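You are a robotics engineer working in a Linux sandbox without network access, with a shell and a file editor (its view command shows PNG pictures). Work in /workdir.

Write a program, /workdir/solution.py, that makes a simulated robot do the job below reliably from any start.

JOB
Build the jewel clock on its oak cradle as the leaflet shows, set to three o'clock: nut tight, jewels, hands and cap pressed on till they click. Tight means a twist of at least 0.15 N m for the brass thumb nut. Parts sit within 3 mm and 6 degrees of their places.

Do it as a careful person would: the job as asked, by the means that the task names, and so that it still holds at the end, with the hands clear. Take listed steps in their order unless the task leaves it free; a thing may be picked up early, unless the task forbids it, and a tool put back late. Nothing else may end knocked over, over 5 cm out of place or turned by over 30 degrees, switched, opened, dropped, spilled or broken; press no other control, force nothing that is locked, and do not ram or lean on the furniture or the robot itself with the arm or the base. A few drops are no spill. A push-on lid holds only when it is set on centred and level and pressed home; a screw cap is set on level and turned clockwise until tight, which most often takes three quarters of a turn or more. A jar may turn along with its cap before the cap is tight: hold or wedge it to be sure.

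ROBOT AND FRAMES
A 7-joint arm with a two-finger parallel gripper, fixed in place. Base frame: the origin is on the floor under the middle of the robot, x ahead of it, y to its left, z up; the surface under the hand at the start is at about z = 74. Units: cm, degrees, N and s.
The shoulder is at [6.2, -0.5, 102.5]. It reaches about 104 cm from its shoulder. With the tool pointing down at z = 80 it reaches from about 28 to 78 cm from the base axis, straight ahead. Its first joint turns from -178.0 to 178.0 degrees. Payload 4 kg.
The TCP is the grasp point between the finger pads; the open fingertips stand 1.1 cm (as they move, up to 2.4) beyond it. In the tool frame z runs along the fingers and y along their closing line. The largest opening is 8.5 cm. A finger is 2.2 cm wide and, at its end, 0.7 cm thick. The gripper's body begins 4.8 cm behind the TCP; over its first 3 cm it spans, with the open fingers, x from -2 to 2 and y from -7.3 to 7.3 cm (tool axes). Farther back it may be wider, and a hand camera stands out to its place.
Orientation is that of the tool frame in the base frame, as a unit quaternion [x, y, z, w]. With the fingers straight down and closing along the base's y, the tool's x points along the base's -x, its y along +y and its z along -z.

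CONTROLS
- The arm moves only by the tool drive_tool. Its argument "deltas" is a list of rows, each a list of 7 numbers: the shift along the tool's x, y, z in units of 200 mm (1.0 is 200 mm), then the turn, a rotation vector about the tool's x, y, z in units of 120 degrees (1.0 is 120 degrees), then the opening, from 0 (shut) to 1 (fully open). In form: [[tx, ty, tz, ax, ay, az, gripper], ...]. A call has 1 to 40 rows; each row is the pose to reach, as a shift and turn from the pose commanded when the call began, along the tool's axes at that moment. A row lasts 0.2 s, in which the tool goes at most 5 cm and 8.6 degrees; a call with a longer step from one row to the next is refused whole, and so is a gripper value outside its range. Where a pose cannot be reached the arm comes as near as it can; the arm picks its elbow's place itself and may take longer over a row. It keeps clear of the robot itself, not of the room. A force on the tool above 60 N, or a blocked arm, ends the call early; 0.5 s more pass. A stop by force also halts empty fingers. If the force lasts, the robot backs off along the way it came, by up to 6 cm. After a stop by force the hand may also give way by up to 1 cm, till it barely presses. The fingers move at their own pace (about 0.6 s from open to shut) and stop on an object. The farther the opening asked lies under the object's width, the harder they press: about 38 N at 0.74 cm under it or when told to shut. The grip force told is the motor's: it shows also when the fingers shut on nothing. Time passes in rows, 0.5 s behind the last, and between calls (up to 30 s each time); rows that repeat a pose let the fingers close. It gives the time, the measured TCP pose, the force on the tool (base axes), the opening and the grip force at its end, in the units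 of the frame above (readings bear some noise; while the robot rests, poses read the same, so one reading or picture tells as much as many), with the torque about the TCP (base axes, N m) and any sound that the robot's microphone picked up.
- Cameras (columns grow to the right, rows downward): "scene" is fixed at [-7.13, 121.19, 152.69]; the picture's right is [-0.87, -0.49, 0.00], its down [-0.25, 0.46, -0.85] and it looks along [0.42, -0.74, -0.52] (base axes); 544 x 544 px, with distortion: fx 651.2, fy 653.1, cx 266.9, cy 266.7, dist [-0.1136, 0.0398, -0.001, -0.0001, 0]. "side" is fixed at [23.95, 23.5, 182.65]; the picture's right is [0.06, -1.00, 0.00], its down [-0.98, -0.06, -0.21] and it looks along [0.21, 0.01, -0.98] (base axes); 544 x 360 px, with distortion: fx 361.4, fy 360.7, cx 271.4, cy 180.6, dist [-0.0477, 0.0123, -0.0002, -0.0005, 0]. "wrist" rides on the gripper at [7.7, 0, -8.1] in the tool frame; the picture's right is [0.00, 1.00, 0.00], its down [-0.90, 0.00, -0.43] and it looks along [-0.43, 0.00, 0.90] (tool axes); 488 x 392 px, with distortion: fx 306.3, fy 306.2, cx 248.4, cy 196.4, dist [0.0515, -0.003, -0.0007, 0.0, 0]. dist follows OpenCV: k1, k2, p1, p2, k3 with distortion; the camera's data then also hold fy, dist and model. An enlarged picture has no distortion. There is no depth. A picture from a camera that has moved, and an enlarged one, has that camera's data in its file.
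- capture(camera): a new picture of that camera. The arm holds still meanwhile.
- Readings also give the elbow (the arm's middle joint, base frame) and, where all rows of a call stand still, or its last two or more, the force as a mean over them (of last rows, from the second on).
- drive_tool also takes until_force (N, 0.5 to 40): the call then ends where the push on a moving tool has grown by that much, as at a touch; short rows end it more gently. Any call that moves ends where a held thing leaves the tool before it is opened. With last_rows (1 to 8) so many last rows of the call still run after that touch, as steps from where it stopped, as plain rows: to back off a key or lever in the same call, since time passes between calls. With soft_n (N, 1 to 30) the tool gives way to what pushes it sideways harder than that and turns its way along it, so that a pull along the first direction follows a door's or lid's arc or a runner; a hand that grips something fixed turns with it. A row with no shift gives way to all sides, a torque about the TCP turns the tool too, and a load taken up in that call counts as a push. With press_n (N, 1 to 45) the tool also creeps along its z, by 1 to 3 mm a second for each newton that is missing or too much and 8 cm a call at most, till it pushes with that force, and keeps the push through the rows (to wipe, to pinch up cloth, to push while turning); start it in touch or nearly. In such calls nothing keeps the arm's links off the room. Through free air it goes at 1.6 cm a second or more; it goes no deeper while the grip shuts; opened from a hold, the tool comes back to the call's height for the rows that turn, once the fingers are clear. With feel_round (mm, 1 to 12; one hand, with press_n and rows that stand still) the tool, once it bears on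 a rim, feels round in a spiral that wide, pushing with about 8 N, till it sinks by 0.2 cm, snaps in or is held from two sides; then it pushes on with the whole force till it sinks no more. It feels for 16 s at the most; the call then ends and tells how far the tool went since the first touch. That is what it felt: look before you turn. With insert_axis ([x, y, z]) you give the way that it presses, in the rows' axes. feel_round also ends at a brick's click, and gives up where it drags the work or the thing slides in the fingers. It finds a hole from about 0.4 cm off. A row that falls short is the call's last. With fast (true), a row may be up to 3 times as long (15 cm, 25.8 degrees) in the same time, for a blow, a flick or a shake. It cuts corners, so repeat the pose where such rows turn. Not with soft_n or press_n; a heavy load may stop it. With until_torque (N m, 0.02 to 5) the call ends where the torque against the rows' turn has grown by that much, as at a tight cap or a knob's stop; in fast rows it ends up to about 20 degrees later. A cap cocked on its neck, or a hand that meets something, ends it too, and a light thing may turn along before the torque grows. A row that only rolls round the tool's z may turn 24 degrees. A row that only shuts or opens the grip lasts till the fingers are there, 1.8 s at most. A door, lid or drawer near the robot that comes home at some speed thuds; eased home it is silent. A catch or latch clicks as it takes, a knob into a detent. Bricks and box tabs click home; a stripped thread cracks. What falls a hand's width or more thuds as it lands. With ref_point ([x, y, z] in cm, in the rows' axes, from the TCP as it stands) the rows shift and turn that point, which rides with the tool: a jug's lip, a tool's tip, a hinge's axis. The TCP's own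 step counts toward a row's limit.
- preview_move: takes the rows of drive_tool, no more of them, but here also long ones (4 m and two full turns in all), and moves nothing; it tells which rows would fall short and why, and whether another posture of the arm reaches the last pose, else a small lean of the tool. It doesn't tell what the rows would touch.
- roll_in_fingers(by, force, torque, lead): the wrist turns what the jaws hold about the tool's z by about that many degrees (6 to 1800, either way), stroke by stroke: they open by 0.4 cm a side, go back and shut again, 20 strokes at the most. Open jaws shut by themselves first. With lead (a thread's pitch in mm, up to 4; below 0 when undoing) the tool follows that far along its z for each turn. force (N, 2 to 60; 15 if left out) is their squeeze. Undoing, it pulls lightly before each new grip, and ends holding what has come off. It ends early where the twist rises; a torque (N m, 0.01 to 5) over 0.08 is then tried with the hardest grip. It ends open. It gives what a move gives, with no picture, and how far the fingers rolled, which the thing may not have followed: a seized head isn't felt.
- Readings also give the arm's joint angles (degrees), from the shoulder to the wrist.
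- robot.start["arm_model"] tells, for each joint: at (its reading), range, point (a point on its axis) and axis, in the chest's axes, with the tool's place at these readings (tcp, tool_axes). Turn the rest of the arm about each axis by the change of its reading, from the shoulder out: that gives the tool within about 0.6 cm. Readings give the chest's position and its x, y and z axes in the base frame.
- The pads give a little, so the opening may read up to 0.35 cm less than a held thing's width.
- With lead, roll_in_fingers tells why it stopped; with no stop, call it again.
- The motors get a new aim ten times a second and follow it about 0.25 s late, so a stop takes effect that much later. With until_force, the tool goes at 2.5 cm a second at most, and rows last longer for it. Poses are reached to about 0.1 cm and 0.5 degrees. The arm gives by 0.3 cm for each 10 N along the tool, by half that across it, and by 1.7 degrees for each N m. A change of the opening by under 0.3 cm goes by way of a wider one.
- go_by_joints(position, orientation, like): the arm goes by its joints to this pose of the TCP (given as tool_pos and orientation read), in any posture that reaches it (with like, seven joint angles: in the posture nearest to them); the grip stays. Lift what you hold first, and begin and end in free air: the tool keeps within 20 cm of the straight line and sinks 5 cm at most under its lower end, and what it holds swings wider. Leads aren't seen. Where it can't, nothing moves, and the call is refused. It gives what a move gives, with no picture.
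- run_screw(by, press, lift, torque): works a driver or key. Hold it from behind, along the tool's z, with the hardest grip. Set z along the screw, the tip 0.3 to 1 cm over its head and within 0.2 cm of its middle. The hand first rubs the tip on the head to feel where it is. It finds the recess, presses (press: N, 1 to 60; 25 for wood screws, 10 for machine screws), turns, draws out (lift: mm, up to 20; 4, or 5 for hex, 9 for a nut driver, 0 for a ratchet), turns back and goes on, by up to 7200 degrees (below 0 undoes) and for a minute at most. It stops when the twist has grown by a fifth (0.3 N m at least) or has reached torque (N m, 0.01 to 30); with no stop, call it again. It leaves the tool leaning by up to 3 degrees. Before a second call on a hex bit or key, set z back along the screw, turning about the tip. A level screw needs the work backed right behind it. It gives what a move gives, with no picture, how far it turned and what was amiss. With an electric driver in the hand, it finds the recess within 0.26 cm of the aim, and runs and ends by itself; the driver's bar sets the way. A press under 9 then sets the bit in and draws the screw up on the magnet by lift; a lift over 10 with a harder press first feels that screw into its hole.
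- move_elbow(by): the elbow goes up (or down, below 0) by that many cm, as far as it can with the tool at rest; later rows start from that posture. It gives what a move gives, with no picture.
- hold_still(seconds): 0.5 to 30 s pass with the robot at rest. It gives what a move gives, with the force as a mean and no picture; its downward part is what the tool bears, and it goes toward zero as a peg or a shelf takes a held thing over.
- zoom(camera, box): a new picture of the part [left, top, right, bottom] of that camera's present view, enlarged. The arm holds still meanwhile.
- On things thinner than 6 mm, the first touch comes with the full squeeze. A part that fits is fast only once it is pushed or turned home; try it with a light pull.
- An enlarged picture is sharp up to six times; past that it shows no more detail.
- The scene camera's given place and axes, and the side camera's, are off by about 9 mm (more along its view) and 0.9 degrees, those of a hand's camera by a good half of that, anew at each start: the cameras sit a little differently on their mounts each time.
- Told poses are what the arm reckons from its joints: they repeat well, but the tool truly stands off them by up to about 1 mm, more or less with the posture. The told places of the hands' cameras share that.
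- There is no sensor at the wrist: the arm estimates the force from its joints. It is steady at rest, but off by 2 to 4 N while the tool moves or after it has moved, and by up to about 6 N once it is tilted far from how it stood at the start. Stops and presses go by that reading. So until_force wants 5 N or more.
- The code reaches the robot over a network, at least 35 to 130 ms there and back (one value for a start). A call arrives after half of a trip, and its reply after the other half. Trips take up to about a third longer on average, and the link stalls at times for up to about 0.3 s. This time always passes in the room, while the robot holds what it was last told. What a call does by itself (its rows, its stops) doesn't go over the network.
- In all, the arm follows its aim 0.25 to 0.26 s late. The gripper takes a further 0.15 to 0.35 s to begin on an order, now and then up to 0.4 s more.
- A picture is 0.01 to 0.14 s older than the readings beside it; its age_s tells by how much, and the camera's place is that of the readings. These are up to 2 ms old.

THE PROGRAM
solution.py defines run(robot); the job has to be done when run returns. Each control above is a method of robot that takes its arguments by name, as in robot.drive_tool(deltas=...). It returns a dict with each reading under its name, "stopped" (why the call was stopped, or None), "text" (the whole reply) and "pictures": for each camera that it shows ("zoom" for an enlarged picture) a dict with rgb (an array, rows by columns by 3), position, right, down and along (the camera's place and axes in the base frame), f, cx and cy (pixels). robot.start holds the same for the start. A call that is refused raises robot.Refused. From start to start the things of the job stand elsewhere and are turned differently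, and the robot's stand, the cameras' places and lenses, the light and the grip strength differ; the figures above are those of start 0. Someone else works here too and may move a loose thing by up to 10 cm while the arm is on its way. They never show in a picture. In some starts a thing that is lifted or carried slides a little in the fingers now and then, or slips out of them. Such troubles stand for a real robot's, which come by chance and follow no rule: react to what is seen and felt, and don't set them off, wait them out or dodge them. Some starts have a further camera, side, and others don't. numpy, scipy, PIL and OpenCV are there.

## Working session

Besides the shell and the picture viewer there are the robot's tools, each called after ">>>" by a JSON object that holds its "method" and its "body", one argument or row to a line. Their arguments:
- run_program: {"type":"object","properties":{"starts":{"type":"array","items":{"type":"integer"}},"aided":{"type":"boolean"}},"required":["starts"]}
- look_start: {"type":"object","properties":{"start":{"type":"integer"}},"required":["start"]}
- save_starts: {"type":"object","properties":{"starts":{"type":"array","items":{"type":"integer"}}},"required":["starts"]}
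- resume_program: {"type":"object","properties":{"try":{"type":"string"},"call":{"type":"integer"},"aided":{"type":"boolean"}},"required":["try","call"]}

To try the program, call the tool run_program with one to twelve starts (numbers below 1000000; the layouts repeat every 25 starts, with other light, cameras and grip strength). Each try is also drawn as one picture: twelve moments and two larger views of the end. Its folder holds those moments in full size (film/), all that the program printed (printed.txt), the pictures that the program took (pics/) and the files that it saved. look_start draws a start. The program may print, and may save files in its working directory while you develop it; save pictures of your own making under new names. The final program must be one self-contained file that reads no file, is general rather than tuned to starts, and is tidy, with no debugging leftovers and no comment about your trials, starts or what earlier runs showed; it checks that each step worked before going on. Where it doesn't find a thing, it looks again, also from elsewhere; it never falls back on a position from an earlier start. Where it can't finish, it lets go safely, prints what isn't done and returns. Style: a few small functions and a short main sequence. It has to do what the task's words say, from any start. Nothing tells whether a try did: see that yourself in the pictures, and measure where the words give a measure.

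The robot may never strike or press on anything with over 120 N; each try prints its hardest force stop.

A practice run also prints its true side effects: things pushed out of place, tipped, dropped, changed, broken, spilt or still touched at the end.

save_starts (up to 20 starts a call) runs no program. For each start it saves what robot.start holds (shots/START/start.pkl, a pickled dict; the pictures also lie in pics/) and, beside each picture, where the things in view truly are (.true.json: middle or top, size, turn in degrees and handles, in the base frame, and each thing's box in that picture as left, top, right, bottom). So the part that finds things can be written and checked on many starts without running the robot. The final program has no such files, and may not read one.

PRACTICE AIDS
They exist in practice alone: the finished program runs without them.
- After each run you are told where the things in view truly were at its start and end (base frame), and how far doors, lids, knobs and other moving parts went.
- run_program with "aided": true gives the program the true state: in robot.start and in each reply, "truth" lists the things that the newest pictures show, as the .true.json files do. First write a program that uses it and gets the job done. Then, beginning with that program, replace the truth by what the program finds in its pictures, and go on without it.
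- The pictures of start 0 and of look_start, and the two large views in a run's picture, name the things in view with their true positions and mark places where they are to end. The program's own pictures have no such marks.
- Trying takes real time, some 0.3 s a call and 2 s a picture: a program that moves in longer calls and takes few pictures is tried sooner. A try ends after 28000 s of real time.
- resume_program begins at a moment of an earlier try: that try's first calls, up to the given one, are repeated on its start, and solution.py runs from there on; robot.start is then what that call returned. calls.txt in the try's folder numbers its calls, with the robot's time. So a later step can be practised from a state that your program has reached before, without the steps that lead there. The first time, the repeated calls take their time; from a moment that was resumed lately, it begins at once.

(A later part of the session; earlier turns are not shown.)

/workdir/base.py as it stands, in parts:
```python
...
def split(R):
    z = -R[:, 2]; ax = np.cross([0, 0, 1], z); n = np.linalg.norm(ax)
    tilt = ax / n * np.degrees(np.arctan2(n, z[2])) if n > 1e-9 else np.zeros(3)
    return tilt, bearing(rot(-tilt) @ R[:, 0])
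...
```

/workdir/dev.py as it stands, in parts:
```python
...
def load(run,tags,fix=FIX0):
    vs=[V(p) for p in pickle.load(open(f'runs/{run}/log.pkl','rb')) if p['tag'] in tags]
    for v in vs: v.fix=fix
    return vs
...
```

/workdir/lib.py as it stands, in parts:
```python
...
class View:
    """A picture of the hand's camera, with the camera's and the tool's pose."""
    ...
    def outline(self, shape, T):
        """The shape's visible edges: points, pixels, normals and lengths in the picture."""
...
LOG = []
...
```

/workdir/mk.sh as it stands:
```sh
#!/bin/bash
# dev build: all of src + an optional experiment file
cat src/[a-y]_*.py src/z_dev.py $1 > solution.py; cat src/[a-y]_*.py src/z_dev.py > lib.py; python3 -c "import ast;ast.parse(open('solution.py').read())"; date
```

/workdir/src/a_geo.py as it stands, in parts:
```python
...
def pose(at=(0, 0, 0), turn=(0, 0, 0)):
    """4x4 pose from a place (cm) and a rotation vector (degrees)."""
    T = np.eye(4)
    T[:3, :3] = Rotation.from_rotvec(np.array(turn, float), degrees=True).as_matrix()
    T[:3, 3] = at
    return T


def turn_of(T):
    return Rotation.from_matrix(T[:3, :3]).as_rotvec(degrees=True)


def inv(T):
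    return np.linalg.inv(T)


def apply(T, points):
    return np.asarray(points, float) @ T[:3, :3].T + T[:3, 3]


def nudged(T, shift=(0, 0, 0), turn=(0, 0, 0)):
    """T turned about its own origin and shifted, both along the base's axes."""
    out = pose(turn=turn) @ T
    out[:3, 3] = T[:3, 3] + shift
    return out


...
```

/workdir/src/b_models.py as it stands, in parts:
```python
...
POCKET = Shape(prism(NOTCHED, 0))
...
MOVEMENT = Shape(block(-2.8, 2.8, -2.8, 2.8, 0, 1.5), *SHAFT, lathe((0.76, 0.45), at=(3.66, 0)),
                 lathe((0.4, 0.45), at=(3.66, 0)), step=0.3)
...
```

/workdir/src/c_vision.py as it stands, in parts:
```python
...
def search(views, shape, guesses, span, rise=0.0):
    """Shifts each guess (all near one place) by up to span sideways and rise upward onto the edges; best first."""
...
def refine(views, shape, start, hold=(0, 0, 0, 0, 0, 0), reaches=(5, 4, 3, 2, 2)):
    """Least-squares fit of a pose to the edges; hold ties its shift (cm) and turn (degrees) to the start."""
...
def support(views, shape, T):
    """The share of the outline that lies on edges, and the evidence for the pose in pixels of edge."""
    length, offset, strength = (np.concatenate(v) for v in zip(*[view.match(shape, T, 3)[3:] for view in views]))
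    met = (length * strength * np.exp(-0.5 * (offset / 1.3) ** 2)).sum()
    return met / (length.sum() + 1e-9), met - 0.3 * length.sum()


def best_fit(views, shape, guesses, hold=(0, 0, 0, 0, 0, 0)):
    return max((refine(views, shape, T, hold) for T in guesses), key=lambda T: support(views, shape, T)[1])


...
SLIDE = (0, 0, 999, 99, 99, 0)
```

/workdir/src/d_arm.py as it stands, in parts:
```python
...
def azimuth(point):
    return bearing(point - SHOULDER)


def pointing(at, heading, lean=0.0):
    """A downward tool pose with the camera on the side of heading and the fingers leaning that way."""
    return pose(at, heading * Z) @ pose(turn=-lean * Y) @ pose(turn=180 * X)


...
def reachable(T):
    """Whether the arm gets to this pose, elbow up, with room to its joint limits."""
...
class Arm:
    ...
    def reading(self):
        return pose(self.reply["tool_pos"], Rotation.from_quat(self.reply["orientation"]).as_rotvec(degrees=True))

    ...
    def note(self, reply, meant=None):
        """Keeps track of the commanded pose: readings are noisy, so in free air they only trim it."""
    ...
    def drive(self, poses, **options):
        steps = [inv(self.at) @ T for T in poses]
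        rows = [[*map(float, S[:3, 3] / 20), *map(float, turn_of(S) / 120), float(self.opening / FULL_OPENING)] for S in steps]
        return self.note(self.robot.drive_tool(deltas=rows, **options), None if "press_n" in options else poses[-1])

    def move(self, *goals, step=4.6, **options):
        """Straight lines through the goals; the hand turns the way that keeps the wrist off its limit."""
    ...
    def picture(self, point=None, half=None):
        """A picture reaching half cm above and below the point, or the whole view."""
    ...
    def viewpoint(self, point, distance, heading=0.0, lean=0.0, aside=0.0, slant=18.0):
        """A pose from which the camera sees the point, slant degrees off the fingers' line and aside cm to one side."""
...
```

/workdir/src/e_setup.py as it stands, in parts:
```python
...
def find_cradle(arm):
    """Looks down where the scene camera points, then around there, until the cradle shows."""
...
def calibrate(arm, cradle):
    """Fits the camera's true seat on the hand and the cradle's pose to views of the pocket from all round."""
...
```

```bash
cd /workdir && cat src/a_geo.py src/b_models.py src/c_vision.py
```

```text
import cv2
import numpy as np
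from scipy.optimize import least_squares
from scipy.spatial import ConvexHull, cKDTree
from scipy.spatial.transform import Rotation

# ---------------------------------------------------------------- poses

X, Y, Z = np.eye(3)


def pose(at=(0, 0, 0), turn=(0, 0, 0)):
    """4x4 pose from a place (cm) and a rotation vector (degrees)."""
    T = np.eye(4)
    T[:3, :3] = Rotation.from_rotvec(np.array(turn, float), degrees=True).as_matrix()
    T[:3, 3] = at
    return T


def turn_of(T):
    return Rotation.from_matrix(T[:3, :3]).as_rotvec(degrees=True)


def inv(T):
    return np.linalg.inv(T)


def apply(T, points):
    return np.asarray(points, float) @ T[:3, :3].T + T[:3, 3]


def nudged(T, shift=(0, 0, 0), turn=(0, 0, 0)):
    """T turned about its own origin and shifted, both along the base's axes."""
    out = pose(turn=turn) @ T
    out[:3, 3] = T[:3, 3] + shift
    return out


def norm(v):
    return np.linalg.norm(v, axis=-1)


def unit(v):
    return v / (norm(v)[..., None] + 1e-12)


def wrap(angle):
    return (angle + 180) % 360 - 180


def bearing(v):
    return np.degrees(np.arctan2(v[1], v[0]))


def toward(angle):
    return np.array([np.cos(np.radians(angle)), np.sin(np.radians(angle)), 0])


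def swing(a, b):
    """The shortest rotation vector that takes direction a to direction b."""
    axis = np.cross(a, b)
    return unit(axis) * np.degrees(np.arctan2(norm(axis), np.dot(a, b)))


# ---------------------------------------------------------------- shapes

def lathe(*profile, at=(0, 0), sides=24):
    """Rings of a round, convex piece from (radius, height) pairs."""
    circle = np.array([toward(360 * k / sides) for k in range(sides)])
    return np.array([circle * r + (*at, z) for r, z in profile])


def prism(corners, *heights):
    return np.array([[(x, y, z) for x, y in corners] for z in heights], float)


def block(x0, x1, y0, y1, *heights):
    return prism([(x0, y0), (x1, y0), (x1, y1), (x0, y1)], *heights)


class Shape:
    """Convex pieces, each a stack of rings; a piece of one ring is a drawn line, such as a hole's rim."""

    def __init__(self, *pieces, step=0.15):
        self.hulls = [np.unique(ConvexHull(p.reshape(-1, 3)).equations.round(5), axis=0)
                      for p in pieces if len(p) > 1]
        self.corners = np.concatenate([p.reshape(-1, 3) for p in pieces])
        rows = []
        for piece in pieces:
            for ring in piece:
                rows += [(a, b, 0 * Z, 0 * Z) for a, b in zip(ring, np.roll(ring, -1, 0))]
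            for low, high in zip(piece, piece[1:]):
                normal = np.cross(np.roll(low, -1, 0) - low, high - low) * (len(low) > 12)
                rows += zip(low, high, normal, np.roll(normal, 1, 0))
        samples = []
        for a, b, left, right in rows:
            n = max(1, round(norm(b - a) / step))
            samples += [(a + (b - a) * (k + 0.5) / n, (b - a) / n, left, right) for k in range(n)]
        self.points, self.spans, self.left, self.right = np.array(samples).transpose(1, 0, 2)

    def hides(self, points, eye, margin=-0.005):
        """Which points are hidden from the eye, all in the shape's own frame."""
        hidden = np.zeros(len(points), bool)
        for planes in self.hulls:
            start = points @ planes[:, :3].T + planes[:, 3] - margin
            rate = (eye - points) @ planes[:, :3].T + 1e-12
            cross = -start / rate
            hidden |= np.where(rate < 0, cross, 0).max(1).clip(0) < np.where(rate > 0, cross, 1).min(1)
        return hidden

    def edges(self, eye):
        """Points on the creases and outlines seen from the eye, and the piece of edge that each stands for."""
        sight = eye - self.points
        keep = (self.left * sight).sum(1) * (self.right * sight).sum(1) <= 0
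        keep[keep] = ~self.hides(self.points[keep], eye)
        return self.points[keep], self.spans[keep]


# ---------------------------------------------------------------- the kit (cm; x is twelve o'clock)

NOTCHED = [(-2.85, -2.85), (2.85, -2.85), (2.85, -0.9), (4.65, -0.9), (4.65, 0.9), (2.85, 0.9), (2.85, 2.85), (-2.85, 2.85)]
POCKET = Shape(prism(NOTCHED, 0))
CRADLE = Shape(prism(NOTCHED, 0), block(-9.2, 11.2, -9.2, 9.2, 0), step=0.4)
BOARD_Z, BENCH_Z = -2.6, -3.5  # from the cradle's top

SOCKETS = [7.07 * toward(-30 * hour) + 0.6 * Z for hour in range(12)]
SHAFT = [lathe((0.4, 1.5), (0.4, 4.58), (0.3, 4.7), sides=16), lathe((0.275, 4.7), (0.275, 5.7), sides=16),
         lathe((0.19, 5.7), (0.19, 6.6), sides=16), lathe((0.12, 6.6), (0.12, 7.15), sides=16)]
MOVEMENT = Shape(block(-2.8, 2.8, -2.8, 2.8, 0, 1.5), *SHAFT, lathe((0.76, 0.45), at=(3.66, 0)),
                 lathe((0.4, 0.45), at=(3.66, 0)), step=0.3)
FACE = Shape(lathe((8.97, 0.55), sides=72), lathe((2.2, 0.6), (2.2, 1.5), (2.1, 1.6)), lathe((0.45, 1.6)),
             block(8.95, 10.75, -1, 1, 0.55),
             *[lathe((r, 1.0), at=c[:2]) for c in SOCKETS for r in (1.1, 1.27)], step=0.4)
RING = Shape(lathe((1.2, 0), (1.2, 0.4)), lathe((0.5, 0)), lathe((0.5, 0.4)))
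WASHER = Shape(lathe((1.4, 0), (1.4, 0.4)), lathe((0.5, 0)), lathe((0.5, 0.4)))
NUT = Shape(lathe((1.19, 0), (1.19, 0.8)), lathe((0.5, 0)), lathe((0.5, 0.8)))
JEWEL = Shape(lathe((0.87, 0), (0.985, 0.15), (0.985, 1.24), (0.59, 1.7)))
CAP = Shape(lathe((0.68, 0), (0.68, 0.55), (0.68, 0.95), (0.35, 1.27)))


def clock_hand(hole, widest, half_width, length):
    blade = [(0.7, -0.23), (widest, -half_width), (length, 0), (widest, half_width), (0.7, 0.23)]
    return Shape(lathe((0.8, 0), (0.8, 0.85)), lathe((hole, 0)), lathe((hole, 0.85)), prism(blade, 0.07))


HOUR = clock_hand(0.36, 2.8, 0.63, 4.6)
MINUTE = clock_hand(0.27, 4.1, 0.44, 6.7)


def fingertip(width):
    """How far the fingertips stand beyond the TCP at this opening."""
    return np.sqrt(32.7 - (width / 2 - 0.55) ** 2) - 3.29


def fingers(width):
    tip, y = fingertip(width), width / 2
    parts = [(1.15, y - 0.03, y + 0.8, tip + 0.05), (1.2, y + 0.7, y + 1.7, tip - 1.5), (1.9, y - 0.03, y + 4, tip - 3.6)]
    return Shape(*[block(-x, x, s * near, s * far, -6, end) for x, near, far, end in parts for s in (1, -1)], step=9)


# ---------------------------------------------------------------- fitting shapes to pictures

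def camera_pose(picture):
    axes = np.c_[picture["right"], picture["down"], picture["along"]]
    return pose(picture["position"], Rotation.from_matrix(axes).as_rotvec(degrees=True))


class View:
    """A picture of the hand's camera, with the camera's and the tool's pose."""

    def __init__(self, picture, mount, fix, width):
        self.rgb, self.f, self.centre = picture["rgb"], picture["f"], np.array([picture["cx"], picture["cy"]])
        self.size = np.array(self.rgb.shape[1::-1])
        self.told = camera_pose(picture)
        self.camera, self.tool = self.told @ fix, self.told @ inv(mount)
        self.covers = [(fingers(width), self.tool)]
        self.lab = cv2.GaussianBlur(cv2.cvtColor(self.rgb.astype(np.float32) / 255, cv2.COLOR_RGB2Lab), (0, 0), 1.0)
        gx, gy = (cv2.Sobel(self.lab, cv2.CV_32F, d, 1 - d, scale=1 / 8) for d in (1, 0))
        self.faint = 0.35 + 2 * float(np.median(norm(gx)))
        slopes = [norm(gx * np.float32(np.cos(a)) + gy * np.float32(np.sin(a))) for a in np.arange(8) * np.pi / 8]
        maps = []
        for k in range(8):
            crisp = (slopes[k] - np.maximum(0.6 * slopes[k - 4], cv2.GaussianBlur(slopes[k], (0, 0), 4))).clip(0)
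            maps.append(cv2.blur(cv2.dilate(crisp / (crisp + self.faint), np.ones((3, 3))), (3, 3))[::2, ::2] - 0.25)
        self.maps = np.array(maps)

    def project(self, points):
        q = apply(inv(self.camera), points)
        return q[..., :2] / q[..., 2:] * self.f + self.centre

    def on_plane(self, pixels, z):
        rays = np.insert((np.array(pixels, float) - self.centre) / self.f, 2, 1, axis=-1) @ self.camera[:3, :3].T
        return self.camera[:3, 3] + rays * (z - self.camera[2, 3]) / rays[..., 2:]

    def sees(self, points, margin=3):
        pixels = self.project(points)
        seen = ((pixels > margin) & (pixels < self.size - margin)).all(1)
        for shape, T in self.covers:
            seen &= ~shape.hides(apply(inv(T), points), apply(inv(T), self.camera[:3, 3]))
        return seen

    def outline(self, shape, T):
        """The shape's visible edges: points, pixels, normals and lengths in the picture."""
        points, spans = shape.edges(apply(inv(T), self.camera[:3, 3]))
        points, spans = apply(T, points), spans @ T[:3, :3].T
        seen = self.sees(points)
        points, pixels = points[seen], self.project(points[seen])
        along = self.project(points + spans[seen]) - pixels
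        crowd = cKDTree(pixels).query_ball_point(pixels, 2.0, return_length=True)
        return points, pixels, unit(along)[:, ::-1] * (1, -1), norm(along) / crowd

    def match(self, shape, T, reach):
        """For each edge point, the offset to the best edge within reach pixels, and that edge's strength."""
        points, pixels, normals, lengths = self.outline(shape, T)
        if not len(points):
            return points, pixels, normals, lengths, lengths, lengths
        steps = np.arange(-reach - 1.5, reach + 1.6, 0.5)
        spots = (pixels[:, None] + normals[:, None] * steps[:, None]).astype(np.float32)
        profile = cv2.remap(self.lab, spots[..., 0], spots[..., 1], cv2.INTER_LINEAR, borderMode=cv2.BORDER_REPLICATE)
        slope = norm(profile[:, 4:] - profile[:, :-4]) / 2
        before, here, after, steps = slope[:, :-2], slope[:, 1:-1], slope[:, 2:], steps[3:-3]
        strength = (here >= before) * (here >= after) * here ** 2 / (here ** 2 + self.faint ** 2 * 2)
        best = np.arange(len(points)), (strength * np.exp(-0.5 * (steps / reach) ** 2)).argmax(1)
        fine = (before[best] - after[best]) / (before[best] - 2 * here[best] + after[best] - 1e-6) / 4
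        return points, pixels, normals, lengths, steps[best[1]] + fine.clip(-0.25, 0.25), strength[best]

    def votes(self, shape, T, reach):
        """How well the outline lies on edges, for each shift in the picture (in steps of two pixels)."""
        _, pixels, normals, lengths = self.outline(shape, T)
        if getattr(self, "reach", None) != reach:
            padded = np.pad(self.maps, ((0, 0), (reach, reach), (reach, reach)))
            self.reach, self.windows = reach, np.lib.stride_tricks.sliding_window_view(padded, (2 * reach + 1,) * 2, (1, 2))
        bins = np.round(np.arctan2(normals[:, 1], normals[:, 0]) * 8 / np.pi).astype(int) % 8
        u, v = np.round(pixels / 2).astype(int).T
        return np.tensordot(lengths.astype(np.float32), self.windows[bins, v, u], 1)


def search(views, shape, guesses, span, rise=0.0):
    """Shifts each guess (all near one place) by up to span sideways and rise upward onto the edges; best first."""
    at = apply(guesses[0], shape.corners.mean(0))
    step = 2.5 * norm(at - views[0].camera[:3, 3]) / views[0].f
    flat, tall = np.arange(-int(span / step), int(span / step) + 1) * step, np.arange(-int(rise / step / 2), int(rise / step / 2) + 1) * step * 2
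    shifts = np.stack(np.meshgrid(flat, flat, tall), -1).reshape(-1, 3)
    moves = [np.round((v.project(at + shifts) - v.project(at)) / 2).astype(int) for v in views]
    reaches = [abs(m).max() for m in moves]
    found = []
    for T in guesses:
        total = sum(v.votes(shape, T, r)[m[:, 1] + r, m[:, 0] + r] for v, m, r in zip(views, moves, reaches))
        found.append((total.max(), nudged(T, shifts[total.argmax()])))
    return [T for _, T in sorted(found, key=lambda f: -f[0])]


def refine(views, shape, start, hold=(0, 0, 0, 0, 0, 0), reaches=(5, 4, 3, 2, 2)):
    """Least-squares fit of a pose to the edges; hold ties its shift (cm) and turn (degrees) to the start."""
    T, prior = start, np.diag((np.array(hold) + (1, 1, 1, 0.1, 0.1, 0.1)) ** 2)
    for reach in reaches:
        slopes, offsets, strengths = [], [], []
        for view in views:
            points, pixels, normals, lengths, offset, strength = view.match(shape, T, reach)
            slope = np.stack([((view.project(points + 0.01 * axis) - pixels) * normals).sum(1) * 100 for axis in (X, Y, Z)], 1)
            slopes.append(np.c_[slope, np.radians(np.cross(points - T[:3, 3], slope))])
            offsets.append(offset)
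            strengths.append(strength * lengths / 6)
        A, offset, strength = (np.concatenate(v) for v in (slopes, offsets, strengths))
        gone, step = np.r_[T[:3, 3] - start[:3, 3], turn_of(T @ inv(start))], np.zeros(6)
        for _ in range(4):
            weight = strength / (1 + ((offset - A @ step) / (0.4 * reach)) ** 2)
            step = np.linalg.solve(A.T * weight @ A + prior, A.T * weight @ offset - prior @ gone)
        T = nudged(T, step[:3], step[3:])
    return T


def support(views, shape, T):
    """The share of the outline that lies on edges, and the evidence for the pose in pixels of edge."""
    length, offset, strength = (np.concatenate(v) for v in zip(*[view.match(shape, T, 3)[3:] for view in views]))
    met = (length * strength * np.exp(-0.5 * (offset / 1.3) ** 2)).sum()
    return met / (length.sum() + 1e-9), met - 0.3 * length.sum()


def best_fit(views, shape, guesses, hold=(0, 0, 0, 0, 0, 0)):
    return max((refine(views, shape, T, hold) for T in guesses), key=lambda T: support(views, shape, T)[1])


LEVEL = (0, 0, 0, 99, 99, 0)
SLIDE = (0, 0, 999, 99, 99, 0)
```

```bash
cd /workdir && cat src/d_arm.py src/e_setup.py src/z_dev.py x1.py mont.py
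```

```text
# ---------------------------------------------------------------- the arm

class Trouble(Exception):
    """A step did not work."""


SHOULDER = np.array([6.0, 0.0, 102.5])
UPPER_ARM, FOREARM, WRIST_TO_TCP, FULL_OPENING = 42.1, 31.4, 31.0, 8.5


def azimuth(point):
    return bearing(point - SHOULDER)


def pointing(at, heading, lean=0.0):
    """A downward tool pose with the camera on the side of heading and the fingers leaning that way."""
    return pose(at, heading * Z) @ pose(turn=-lean * Y) @ pose(turn=180 * X)


def tilt_and_heading(T):
    """The tool's tilt from straight down, and its heading counted from the direction away from the robot."""
    tilt = swing(-Z, T[:3, 2])
    return tilt, wrap(bearing(apply(pose(turn=-tilt), T[:3, 0])) - azimuth(T[:3, 3]))


def reachable(T):
    """Whether the arm gets to this pose, elbow up, with room to its joint limits."""
    line = apply(T, -WRIST_TO_TCP * Z) - SHOULDER
    length = norm(line)
    if not 28 < length < 72.3 or abs(tilt_and_heading(T)[1]) > 160:
        return False
    along = (length ** 2 + UPPER_ARM ** 2 - FOREARM ** 2) / (2 * length)
    elbow = unit(line) * along + unit(np.cross(line, np.cross(Z, line))) * np.sqrt(UPPER_ARM ** 2 - along ** 2)
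    return norm(swing(unit(line - elbow), T[:3, 2])) < 108


class Arm:
    def __init__(self, robot):
        self.robot, self.reply, self.opening, self.settled = robot, robot.start, FULL_OPENING, 0
        self.at = self.reading()
        self.mount, self.fix = inv(self.at) @ camera_pose(robot.start["pictures"]["wrist"]), np.eye(4)

    def reading(self):
        return pose(self.reply["tool_pos"], Rotation.from_quat(self.reply["orientation"]).as_rotvec(degrees=True))

    @property
    def width(self):
        return self.reply["grip_width"]

    def note(self, reply, meant=None):
        """Keeps track of the commanded pose: readings are noisy, so in free air they only trim it."""
        self.reply = reply
        told = self.reading()
        if meant is None or reply["stopped"] or norm(told[:3, 3] - meant[:3, 3]) > 0.3 or norm(turn_of(told @ inv(meant))) > 1.2:
            self.at, self.settled = told, 0
        else:
            self.settled += 1
            gain = max(0.15, 1 / self.settled)
            self.at = nudged(meant, gain * (told[:3, 3] - meant[:3, 3]), gain * turn_of(told @ inv(meant)))
        return reply

    def drive(self, poses, **options):
        steps = [inv(self.at) @ T for T in poses]
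        rows = [[*map(float, S[:3, 3] / 20), *map(float, turn_of(S) / 120), float(self.opening / FULL_OPENING)] for S in steps]
        return self.note(self.robot.drive_tool(deltas=rows, **options), None if "press_n" in options else poses[-1])

    def move(self, *goals, step=4.6, **options):
        """Straight lines through the goals; the hand turns the way that keeps the wrist off its limit."""
        poses, start = [], self.at
        for goal in goals:
            (tilt0, heading0), (tilt1, heading1) = tilt_and_heading(start), tilt_and_heading(goal)
            heading0 += azimuth(start[:3, 3])
            heading1 += azimuth(start[:3, 3]) + wrap(azimuth(goal[:3, 3]) - azimuth(start[:3, 3]))
            line = goal[:3, 3] - start[:3, 3]
            count = int(max(norm(line) / step, np.hypot(heading1 - heading0, norm(tilt1 - tilt0)) / 7.0)) + 1
            poses += [nudged(pointing(start[:3, 3] + k * line, heading0 + k * (heading1 - heading0)), turn=tilt0 + k * (tilt1 - tilt0))
                      for k in np.arange(1, count + 1) / count]
            start = goal
        while poses:
            turned = [k for k, T in enumerate(poses[:40]) if norm(turn_of(inv(self.at) @ T)) > 165]
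            count = turned[0] if turned else 40
            if self.drive(poses[:count], **options)["stopped"]:
                break
            poses = poses[count:]
        return self.reply

    def unwind(self, goal):
        """Goes by the joints to the plain elbow-up posture."""
        like = [azimuth(goal[:3, 3]), 20, 0, 85, 0, 70, tilt_and_heading(goal)[1]]
        self.note(self.robot.go_by_joints(position=goal[:3, 3].tolist(), like=[float(a) for a in like],
                                          orientation=Rotation.from_matrix(goal[:3, :3]).as_quat().tolist()))

    def picture(self, point=None, half=None):
        """A picture reaching half cm above and below the point, or the whole view."""
        wrist = self.robot.start["pictures"]["wrist"]
        size = np.array(wrist["rgb"].shape[1::-1], float)
        middle, reach = size / 2, size / 2
        if point is not None:
            q = apply(inv(self.at @ self.mount @ self.fix), point)
            reach = reach * np.clip(half / q[2] * wrist["f"] / reach[1], 1 / 6, 1)
            middle = np.clip(q[:2] / q[2] * wrist["f"] + (wrist["cx"], wrist["cy"]), reach, size - reach)
        reply = self.robot.zoom(camera="wrist", box=[*map(float, middle - reach), *map(float, middle + reach)])
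        return View(reply["pictures"]["zoom"], self.mount, self.fix, self.width)

    def viewpoint(self, point, distance, heading=0.0, lean=0.0, aside=0.0, slant=18.0):
        """A pose from which the camera sees the point, slant degrees off the fingers' line and aside cm to one side."""
        sight = distance * np.array([-np.sin(np.radians(slant)), 0, np.cos(np.radians(slant))]) + aside * Y
        for extra in range(0, 50, 5):
            T = nudged(pointing(point, azimuth(point) + heading, lean), turn=-extra * toward(azimuth(point) + 90))
            T = T @ pose(-sight - (self.mount @ self.fix)[:3, 3])
            if reachable(T):
                return T
        raise Trouble("a place is out of sight")


# ---------------------------------------------------------------- getting to know the bench

def overhead(arm, point, height):
    """A whole picture taken straight down, with the point in its upper part, clear of the fingers."""
    lean = np.degrees(np.arccos(arm.mount[2, 2]))
    inward = min(norm((point - SHOULDER)[:2]) - 0.27 * height, 70)
    spot = np.r_[SHOULDER[:2], point[2] + height] + inward * toward(azimuth(point))
    return pointing(spot, azimuth(point), lean) @ pose(-arm.mount[:3, 3])


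def find_cradle(arm):
    """Looks down where the scene camera points, then around there, until the cradle shows."""
    scene, top = arm.robot.start["pictures"]["scene"], 77.5
    middle = scene["position"] + scene["along"] * (top - scene["position"][2]) / scene["along"][2]
    for k, (turn, radius) in enumerate([(5, 60), (30, 60), (-20, 60), (5, 45), (5, 75), (55, 60), (-45, 60)]):
        spot = np.r_[SHOULDER[:2], top] + radius * toward(azimuth(middle) + turn)
        (arm.move if k else arm.unwind)(overhead(arm, spot, 45))
        view = arm.picture()
        guesses = search([view], CRADLE, [pose(spot, yaw * Z) for yaw in range(0, 360, 3)], 20)
        rough = best_fit([view], CRADLE, guesses[:8], LEVEL)
        if support([view], CRADLE, rough)[0] > 0.45:
            return rough
    raise Trouble("the cradle is not to be seen")


def calibrate(arm, cradle):
    """Fits the camera's true seat on the hand and the cradle's pose to views of the pocket from all round."""
    views, matches, mounts = [], [], []
    for distance, heading, lean, aside in [(30, 0, 0, 11), (30, 0, 0, -11), (19, 0, 0, 0), (21, 80, 0, 0),
                                           (21, -80, 0, 0), (23, 0, 22, 0)]:
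        arm.move(arm.viewpoint(cradle[:3, 3], distance, heading, lean, aside))
        view = arm.picture(apply(cradle, 0.8 * X), 6)
        guesses = [nudged(cradle, turn=yaw * Z) for yaw in (-2, 0, 2)]
        seen = best_fit([view], POCKET, search([view], POCKET, guesses, 2.5), LEVEL)
        if support([view], POCKET, seen)[0] > 0.5:
            points, pixels, normals, _, offsets, strengths = view.match(POCKET, seen, 2)
            matches.append((apply(inv(seen), points), pixels + normals * offsets[:, None], normals * strengths[:, None]))
            views.append(view)
            mounts.append(inv(arm.reading()) @ view.told)
    if len(views) < 5:
        raise Trouble("the cradle's pocket does not show clearly")

    def misses(x):
        for view in views:
            view.camera = view.told @ pose(x[:3], x[3:6])
        T = nudged(cradle, x[6:9], x[9] * Z)
        return np.concatenate([((v.project(apply(T, p)) - at) * n).sum(1) for v, (p, at, n) in zip(views, matches)])

    x = least_squares(misses, np.zeros(10), loss="soft_l1").x
    mean = np.mean(mounts, 0)
    arm.mount, arm.fix = pose(mean[:3, 3], turn_of(mean)), pose(x[:3], x[3:6])
    trace("calibrated", x, np.std(misses(x)))
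    return nudged(cradle, x[6:9], x[9] * Z)


# ---- development hooks
import pickle, time, traceback
np.set_printoptions(precision=2, suppress=True, linewidth=170)
LOG = []
TAG = ['']
def trace(*a):
    print(*[round(float(x), 2) if isinstance(x, (float, np.floating)) else x for x in a])
_vinit = View.__init__
def _logged(self, picture, mount, fix, width):
    _vinit(self, picture, mount, fix, width)
    self.n = len(LOG)
    LOG.append(dict(picture={k: v for k, v in picture.items() if k != 'rgb'}, png=cv2.imencode('.png', picture['rgb'])[1].tobytes(), mount=mount, fix=fix, width=width, tag=TAG[0]))
View.__init__ = _logged
STATE = {}
def dump():
    pickle.dump((LOG, STATE), open('log.pkl', 'wb'))
def run(robot):
    t=time.time()
    try:
        arm=Arm(robot)
        TAG[0]='find'; cradle=find_cradle(arm); trace(cradle[:3,3],turn_of(cradle),arm.reply['joint angles'])
        TAG[0]='calib'; cradle=calibrate(arm,cradle); trace(cradle[:3,3],turn_of(cradle),arm.mount[:3,3],turn_of(arm.mount),arm.reply['joint angles'])
        STATE['cradle']=cradle
        TAG[0]='survey'
        for x,y in [(10,0),(10,32),(-9,32),(-9,0),(-9,-32),(10,-32)]:
            arm.move(overhead(arm,apply(cradle,[x,y,BOARD_Z]),42)); arm.picture()
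        trace(arm.reply['joint angles'],arm.reply['clock'],time.time()-t)
    except Exception: traceback.print_exc()
    dump()
import sys, numpy as np, cv2
def mont(files, out, cols=3, w=None):
    ims=[cv2.imread(f) for f in files]
    if w: ims=[cv2.resize(i,(w,int(i.shape[0]*w/i.shape[1])),interpolation=cv2.INTER_AREA if w<i.shape[1] else cv2.INTER_CUBIC) for i in ims]
    H=max(i.shape[0] for i in ims); W=max(i.shape[1] for i in ims)
    rows=(len(ims)+cols-1)//cols
    M=np.zeros((rows*H,cols*W,3),np.uint8)
    for k,i in enumerate(ims):
        r,c=divmod(k,cols); M[r*H:r*H+i.shape[0],c*W:c*W+i.shape[1]]=i
        cv2.putText(M,str(k),(c*W+4,r*H+16),0,0.6,(0,255,255),2)
    cv2.imwrite(out,M)
if __name__=='__main__':
    mont(sys.argv[4:],sys.argv[1],int(sys.argv[2]),int(sys.argv[3]) or None)
```

```bash
cd /workdir && cat > ofl.py <<'EOF'
from lib import *
import pickle, glob, json
def load(folder):
    L,S=pickle.load(open(folder+'/log.pkl','rb'))
    return L,S
def view(e):
    p=dict(e['picture']); p['rgb']=cv2.imdecode(np.frombuffer(e['png'],np.uint8),1)
    v=View(p,e['mount'],e['fix'],e['width']); LOG.clear(); v.tag=e['tag']; return v
def bgr(v): return np.ascontiguousarray(v.rgb[...,::-1])
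def sheet(ims,out,cols=3,scale=1):
    ims=[cv2.resize(i,None,fx=scale,fy=scale,interpolation=cv2.INTER_AREA if scale<1 else cv2.INTER_CUBIC) for i in ims]
    H=max(i.shape[0] for i in ims); W=max(i.shape[1] for i in ims); rows=(len(ims)+cols-1)//cols
    M=np.zeros((rows*H,cols*W,3),np.uint8)
    for k,i in enumerate(ims):
        r,c=divmod(k,cols); M[r*H:r*H+i.shape[0],c*W:c*W+i.shape[1]]=i
        cv2.putText(M,str(k),(c*W+4,r*H+16),0,0.5,(0,255,255),1)
    cv2.imwrite(out,M)
def draw(im,v,shape,T,col=(0,255,0)):
    _,px,_,_=v.outline(shape,T)
    for p in px: cv2.circle(im,tuple(np.round(p*16).astype(int)),8,col,-1,cv2.LINE_AA,4)
    return im
EOF
python3 -c "
from ofl import *
for s in (0,2,11):
    L,S=load(f'runs/009_start{s}')
    sheet([bgr(view(e)) for e in L if e['tag']=='survey'],f'v/s{s}.png')
"; ls runs
```

```text
002_start1
003_start0
004_start0
005_start0
006_start0
007_start0
008_start0
009_start0
009_start11
009_start2
```

View /workdir/v/s0.png

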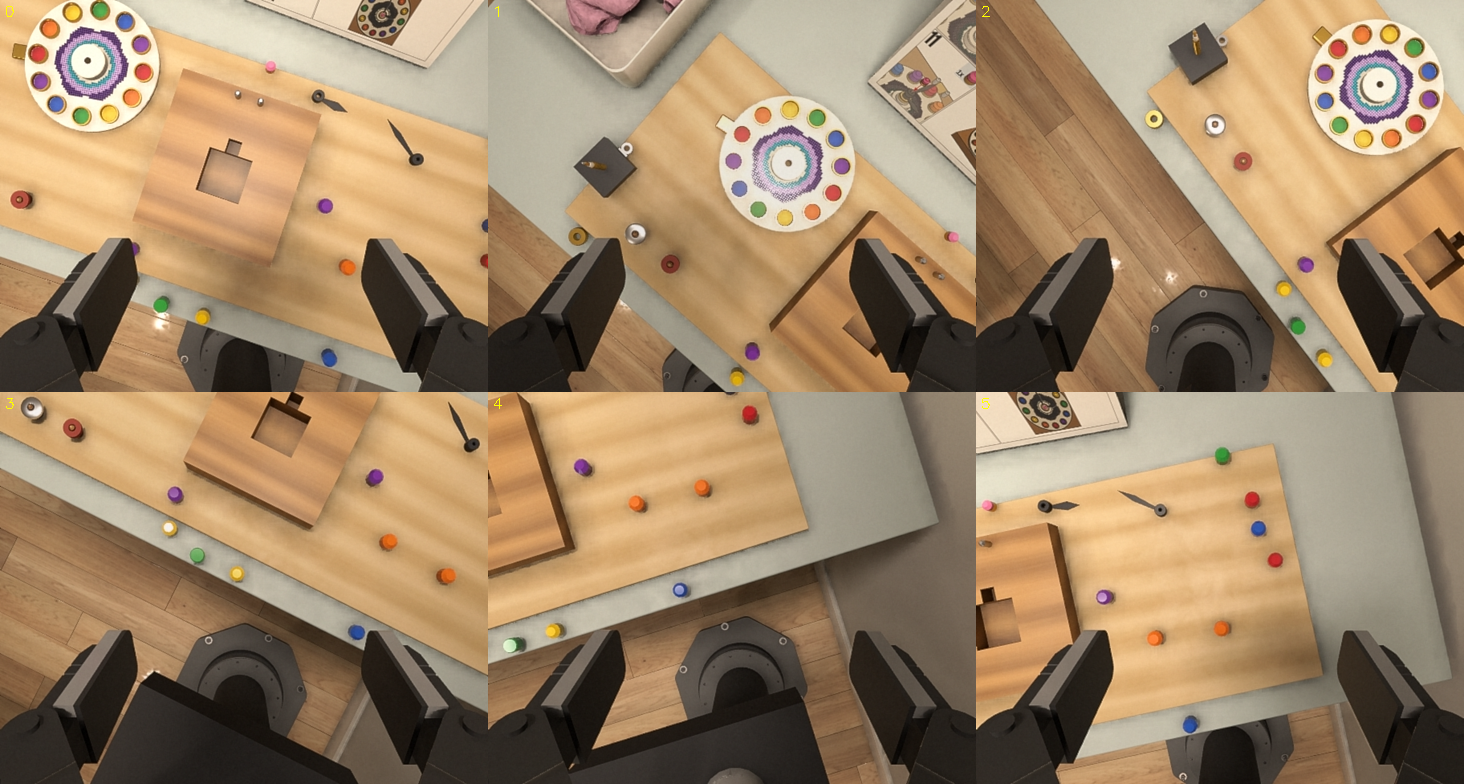

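View /workdir/v/s2.png

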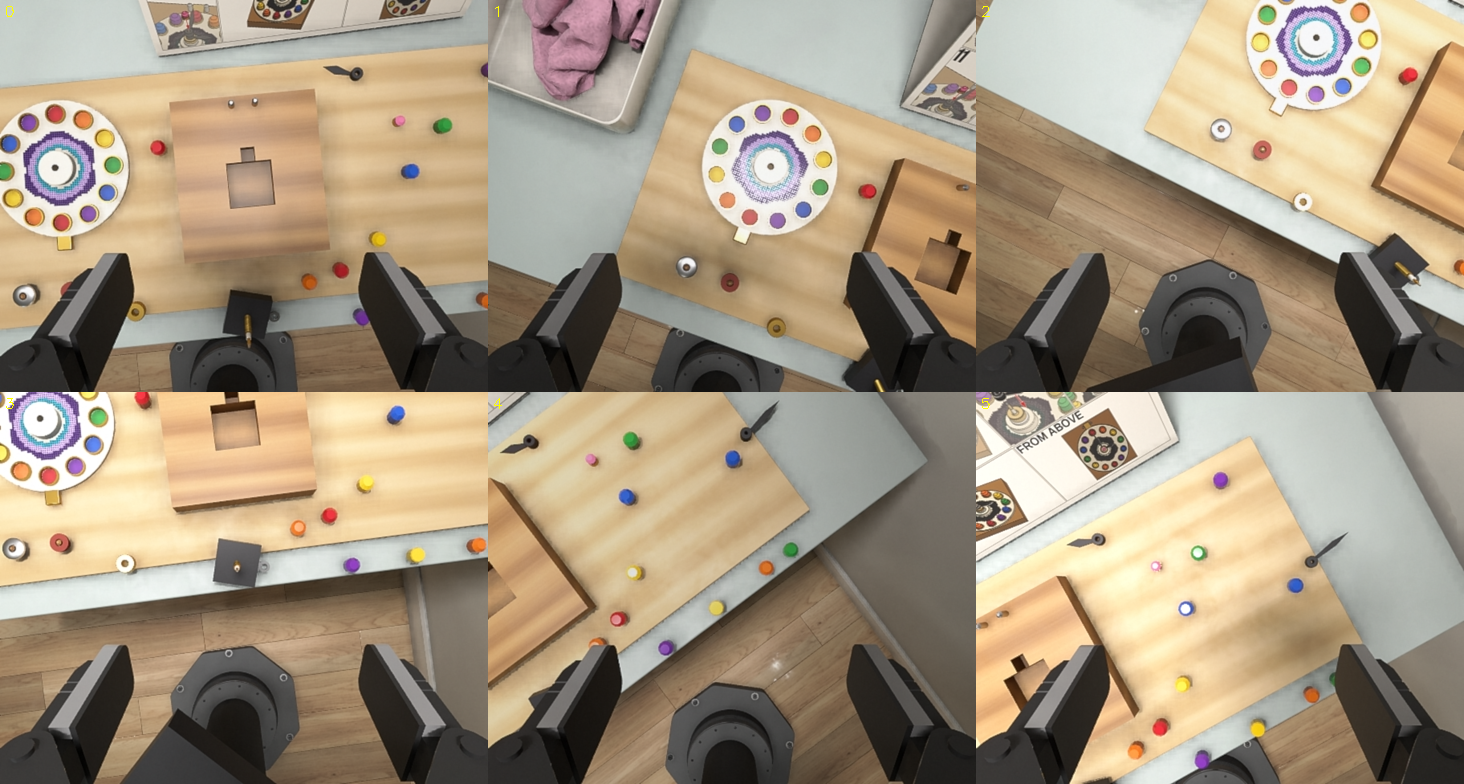

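View /workdir/v/s11.png

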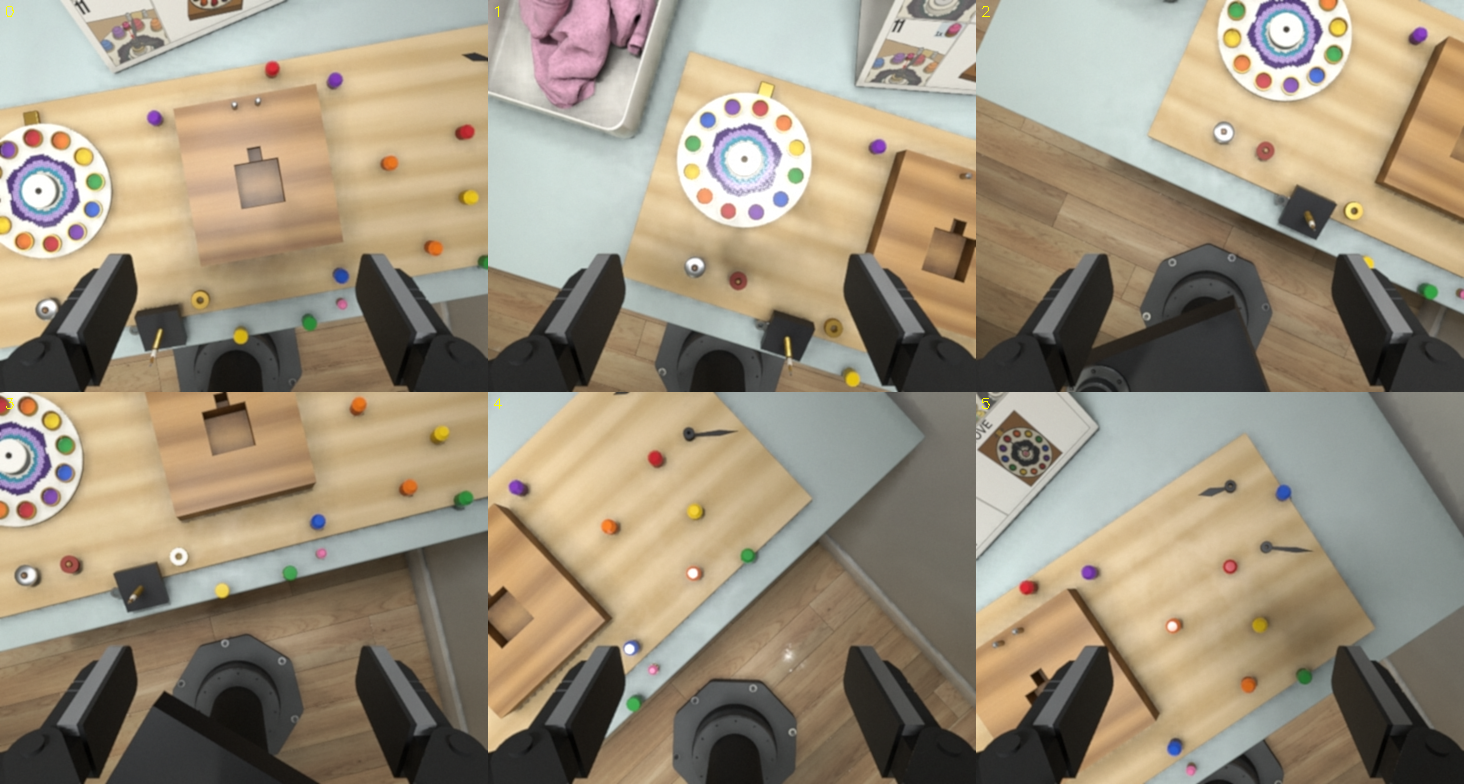

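```bash
cd /workdir && ls runs/009_start0 runs/009_start0/* | head -60; cat runs/009_start0/calls.txt | cut -c1-200; cat runs/009_start0/printed.txt; cat shots/0/pics/000_scene.true.json | head -c 1500
```

```text
runs/009_start0/calls.txt
runs/009_start0/film.png
runs/009_start0/log.pkl
runs/009_start0/printed.txt
runs/009_start0/solution.py

runs/009_start0:
calls.txt
film
film.png
log.pkl
pics
printed.txt
solution.py

runs/009_start0/film:
00_0s.png
01_9s.png
02_9s.png
03_14s.png
04_14s.png
05_23s.png
06_23s.png
07_29s.png
08_29s.png
09_35s.png
10_35s.png
11_37s.png

runs/009_start0/pics:
000_scene.json
000_scene.png
000_side.json
000_side.png
000_wrist.json
000_wrist.png
003_zoom.json
003_zoom.png
005_zoom.json
005_zoom.png
007_zoom.json
007_zoom.png
010_zoom.json
010_zoom.png
012_zoom.json
012_zoom.png
015_zoom.json
015_zoom.png
017_zoom.json
017_zoom.png
019_zoom.json
019_zoom.png
022_zoom.json
022_zoom.png
024_zoom.json
024_zoom.png
026_zoom.json
026_zoom.png
029_zoom.json
029_zoom.png
1 8.6 s go_by_joints
2 8.7 s zoom
3 10.9 s drive_tool
4 10.9 s zoom
5 12.6 s drive_tool
6 12.6 s zoom
7 14.2 s drive_tool
8 14.2 s zoom
9 17.3 s drive_tool
10 17.3 s zoom
11 22.6 s drive_tool
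12 22.6 s zoom
13 25.8 s drive_tool
14 25.8 s zoom
15 27.5 s drive_tool
16 27.5 s zoom
17 29.4 s drive_tool
18 29.4 s zoom
19 31.0 s drive_tool
20 31.1 s zoom
21 33.0 s drive_tool
22 33.1 s zoom
23 35.1 s drive_tool
24 35.2 s zoom
25 37.0 s drive_tool
26 37.0 s zoom
[55.29 19.8  77.68] [-0.    0.    0.04] [17.9, 0.1, -3.7, 98.7, -0.1, 55.5, -0.2]
calibrated [-0.09  0.7   0.03 -0.09 -0.12  0.01 -0.79 -0.16 -0.07  0.04] 0.46
[54.5  19.64 77.61] [-0.    0.    0.08] [ 7.73 -0.01 -8.18] [-19.97 -20.02  88.4 ] [16.4, 20.6, -6.8, 116.9, 6.9, 20.8, -6.4]
[-0.4, 2.5, 12.4, 106.8, -1.3, 45.2, 1.2] 37.0 47.31
{"time_s": 0.0, "things": [{"name": "black clock movement", "centre": [47.7, 58.7, 78.5], "size": [5.6, 7.2, 7.2], "yaw": -95.0, "tilt": 0, "foot_top_z": [74.9, 82.1], "box": [148, 372, 195, 420]}, {"name": "red rubber ring", "centre": [43.0, 44.0, 76.1], "size": [2.4, 2.4, 0.4], "yaw": -90.0, "tilt": 0, "foot_top_z": [75.9, 76.3], "box": [230, 353, 243, 364]}, {"name": "cream clock face", "centre": [62.9, 42.0, 75.7], "size": [18.0, 19.8, 1.6], "yaw": 9.0, "tilt": 0, "foot_top_z": [74.9, 76.5], "box": [114, 295, 204, 356]}, {"name": "silver washer", "centre": [43.0, 50.0, 76.1], "size": [2.8, 2.8, 0.4], "yaw": -90.0, "tilt": 0, "foot_top_z": [75.9, 76.3], "box": [211, 372, 226, 384]}, {"name": "brass thumb nut", "centre": [37.1, 55.9, 74.4], "size": [2.4, 2.4, 0.8], "yaw": -55.0, "tilt": 0, "foot_top_z": [74.0, 74.8], "box": [222, 410, 237, 423]}, {"name": "red jewel", "centre": [63.4, -15.9, 75.7], "size": [2.0, 2.0, 1.7], "yaw": -130.0, "tilt": 0, "foot_top_z": [74.9, 76.6], "box": [285, 204, 292, 212]}, {"name": "orange jewel", "centre": [47.7, -8.4, 75.7], "size": [2.0, 2.0, 1.7], "yaw": -103.0, "tilt": 0, "foot_top_z": [74.9, 76.6], "box": [326, 230, 335, 239]}, {"name":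 "yellow jewel", "centre": [37.0, 27.2, 74.8], "size": [2.0, 2.0, 1.7], "yaw": -175.0, "tilt": 0, "foot_top_z": [74.0, 75.7], "box": [301, 320, 310, 331]}, {"name": "green jewel", "centre": [69.9, -13.3, 75.7], "size": [2.0, 2.0, 1.7], "yaw": -29.0, "tilt": 0, "foot_top_z": [74.9, 76.6], "box": [258, 203
```

```bash
cd /workdir && cat > src/z_dev.py <<'EOF'


# ---- development hooks
import pickle, time, traceback, base64, zlib
np.set_printoptions(precision=2, suppress=True, linewidth=170)
LOG = []
TAG = ['']
CALLS = [0]
def trace(*a):
    print(f'[{CALLS[0]}]', *[round(float(x), 2) if isinstance(x, (float, np.floating)) else x for x in a])
_vinit = View.__init__
def _logged(self, picture, mount, fix, width):
    _vinit(self, picture, mount, fix, width)
    self.n = len(LOG)
    LOG.append(dict(picture={k: v for k, v in picture.items() if k != 'rgb'}, png=cv2.imencode('.png', picture['rgb'])[1].tobytes(), mount=mount, fix=fix, width=width, tag=TAG[0], call=CALLS[0], fits=[]))
View.__init__ = _logged
STATE = {}
def dump():
    pickle.dump((LOG, STATE), open('log.pkl', 'wb'))
def shown(views, shape, T):
    name = [k for k, v in globals().items() if v is shape]
    for v in views:
        if hasattr(v, 'n') and v.n < len(LOG): LOG[v.n]['fits'].append((v.outline(shape, T)[1]))
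    return T
def rel(T, ref=np.eye(4)):
    D = inv(ref) @ T
    return np.r_[D[:3, 3], turn_of(D)].round(2)
class Proxy:
    def __init__(self, robot, verbose=False):
        self._r, self.start, self.Refused, self.verbose = robot, robot.start, robot.Refused, verbose
    def __getattr__(self, name):
        def call(**k):
            r = getattr(self._r, name)(**k)
            CALLS[0] += 1
            STATE.setdefault('calls', []).append((CALLS[0], name, {a: b for a, b in k.items() if a != 'deltas'}, r['text']))
            return r
        return call
EOF
cat > x2.py <<'EOF'
def say(arm, what):
    r = arm.reply
    trace(what, r['tool_pos'], 'F', r['force'], 'T', r['wrist_torque'], 'w', r['grip_width'], r['gripper_force'], r['stopped'], {k: v for k, v in r.items() if k not in ('tool_pos','force','wrist_torque','grip_width','gripper_force','stopped','text','pictures','orientation','joint angles','elbow','chest position','chest axes')})

def grip(arm, opening, rows=1):
    arm.opening = opening
    return arm.drive([arm.at] * rows)

def stereo(arm, point, half, distance=22):
    views = []
    for aside in (-5.5, 5.5):
        arm.move(arm.viewpoint(point, distance, aside=aside))
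        views.append(arm.picture(point, half))
    return views

def run(robot):
    try:
        arm = Arm(Proxy(robot))
        cradle = calibrate(arm, find_cradle(arm)); STATE['cradle'] = cradle; STATE['arm'] = (arm.mount, arm.fix)
        trace(rel(cradle))
        # touch
        arm.opening = 0
        spot = apply(cradle, [-6, 0, 0])
        arm.move(pointing(spot + 3.4 * Z, azimuth(spot))); grip(arm, 0, 3); say(arm, 'above')
        arm.move(pointing(spot + 1.9 * Z, azimuth(spot)), step=0.1, until_force=6); say(arm, 'touch'); print(arm.reply['text'])
        arm.note(arm.robot.hold_still(seconds=0.5)); say(arm, 'still')
        v = arm.picture(spot, 3); trace(rel(v.tool))
        arm.opening = 8.5
        arm.move(nudged(arm.at, 12 * Z))
        # movement
        rough = np.array([46.9, 58.85, 74.9])
        views = stereo(arm, rough + 3 * Z, 7, 26)
        T = best_fit(views, MOVEMENT, search(views, MOVEMENT, [pose(rough, a * Z) for a in range(0, 360, 6)], 1.5, 0.8)[:6])
        shown(views, MOVEMENT, T); trace('movement', rel(T), support(views, MOVEMENT, T))
        G = T @ pointing([0, 0, 2.6] + 2.4 * apply(pose(turn=-8 * Y), Z), azimuth(rough) - turn_of(T)[2], 8)
        trace(rel(G), reachable(G))
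        arm.opening = 4
        arm.move(nudged(G, 8 * Z)); 
        v = arm.picture(apply(T, 2 * Z), 6); T2 = shown([v], MOVEMENT, refine([v], MOVEMENT, T, SLIDE)); trace('hover', rel(T2, T), support([v], MOVEMENT, T2))
        G = T2 @ inv(T) @ G
        arm.move(G, step=2.5); say(arm, 'down')
        v = arm.picture(apply(T, 2 * Z), 6); T3 = shown([v], MOVEMENT, refine([v], MOVEMENT, T2, SLIDE)); trace('at', rel(T3, T2), support([v], MOVEMENT, T3))
        grip(arm, 0, 3); say(arm, 'shut')
        held = inv(v.tool) @ T3
        arm.move(nudged(G, 8 * Z), step=2.5); say(arm, 'up')
        seat = cradle @ pose(-1.9 * Z)
        P = seat @ inv(held)
        arm.move(nudged(P, 7 * Z), nudged(P, 3.5 * Z)); say(arm, 'over')
        v = arm.picture(apply(cradle, 2 * Z), 6)
        T4 = shown([v], MOVEMENT, refine([v], MOVEMENT, v.tool @ held, reaches=(10, 6, 4, 3, 2, 2))); trace('held', rel(T4, v.tool @ held), support([v], MOVEMENT, T4))
        v.covers.append((MOVEMENT, T4))
        C = shown([v], POCKET, refine([v], POCKET, cradle, SLIDE)); trace('pocket', rel(C, cradle), support([v], POCKET, C))
        held = inv(v.tool) @ T4
        P = nudged(seat @ inv(held))
        STATE['P'] = P; STATE['held'] = held
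        arm.move(nudged(P, 2.2 * Z)); say(arm, 'close')
        arm.move(nudged(P, -0.4 * Z), step=0.15, until_force=8); say(arm, 'in'); trace(rel(arm.reading() @ held, seat))
        v = arm.picture(apply(cradle, 0 * Z), 6); trace(rel(v.tool @ held, seat))
    except Exception: traceback.print_exc()
    dump()
EOF
./mk.sh x2.py
cat > show.py <<'EOF'
import sys
from ofl import *
L,S=load(sys.argv[1]); a,b=(int(x) for x in sys.argv[2].split(':')); cols=int(sys.argv[3]) if len(sys.argv)>3 else 3; sc=float(sys.argv[4]) if len(sys.argv)>4 else 1
ims=[]
for n,e in list(enumerate(L))[a:b if b else None]:
    im=cv2.imdecode(np.frombuffer(e['png'],np.uint8),1)[...,::-1].copy()
    for px,col in zip(e.get('fits',[]),[(0,255,0),(255,0,255),(255,255,0),(0,0,255)]*5):
        for p in px: cv2.circle(im,tuple(int(x) for x in np.round(p*16)),10,col,-1,cv2.LINE_AA,4)
    im=cv2.resize(im,None,fx=sc,fy=sc,interpolation=cv2.INTER_AREA if sc<1 else cv2.INTER_CUBIC)
    cv2.putText(im,f"#{n} c{e.get('call')} {e['tag']}",(30,16),0,0.5,(255,255,255),1)
    ims.append(im)
sheet(ims,'v/show.png',cols)
EOF
```

```text
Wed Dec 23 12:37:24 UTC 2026
```

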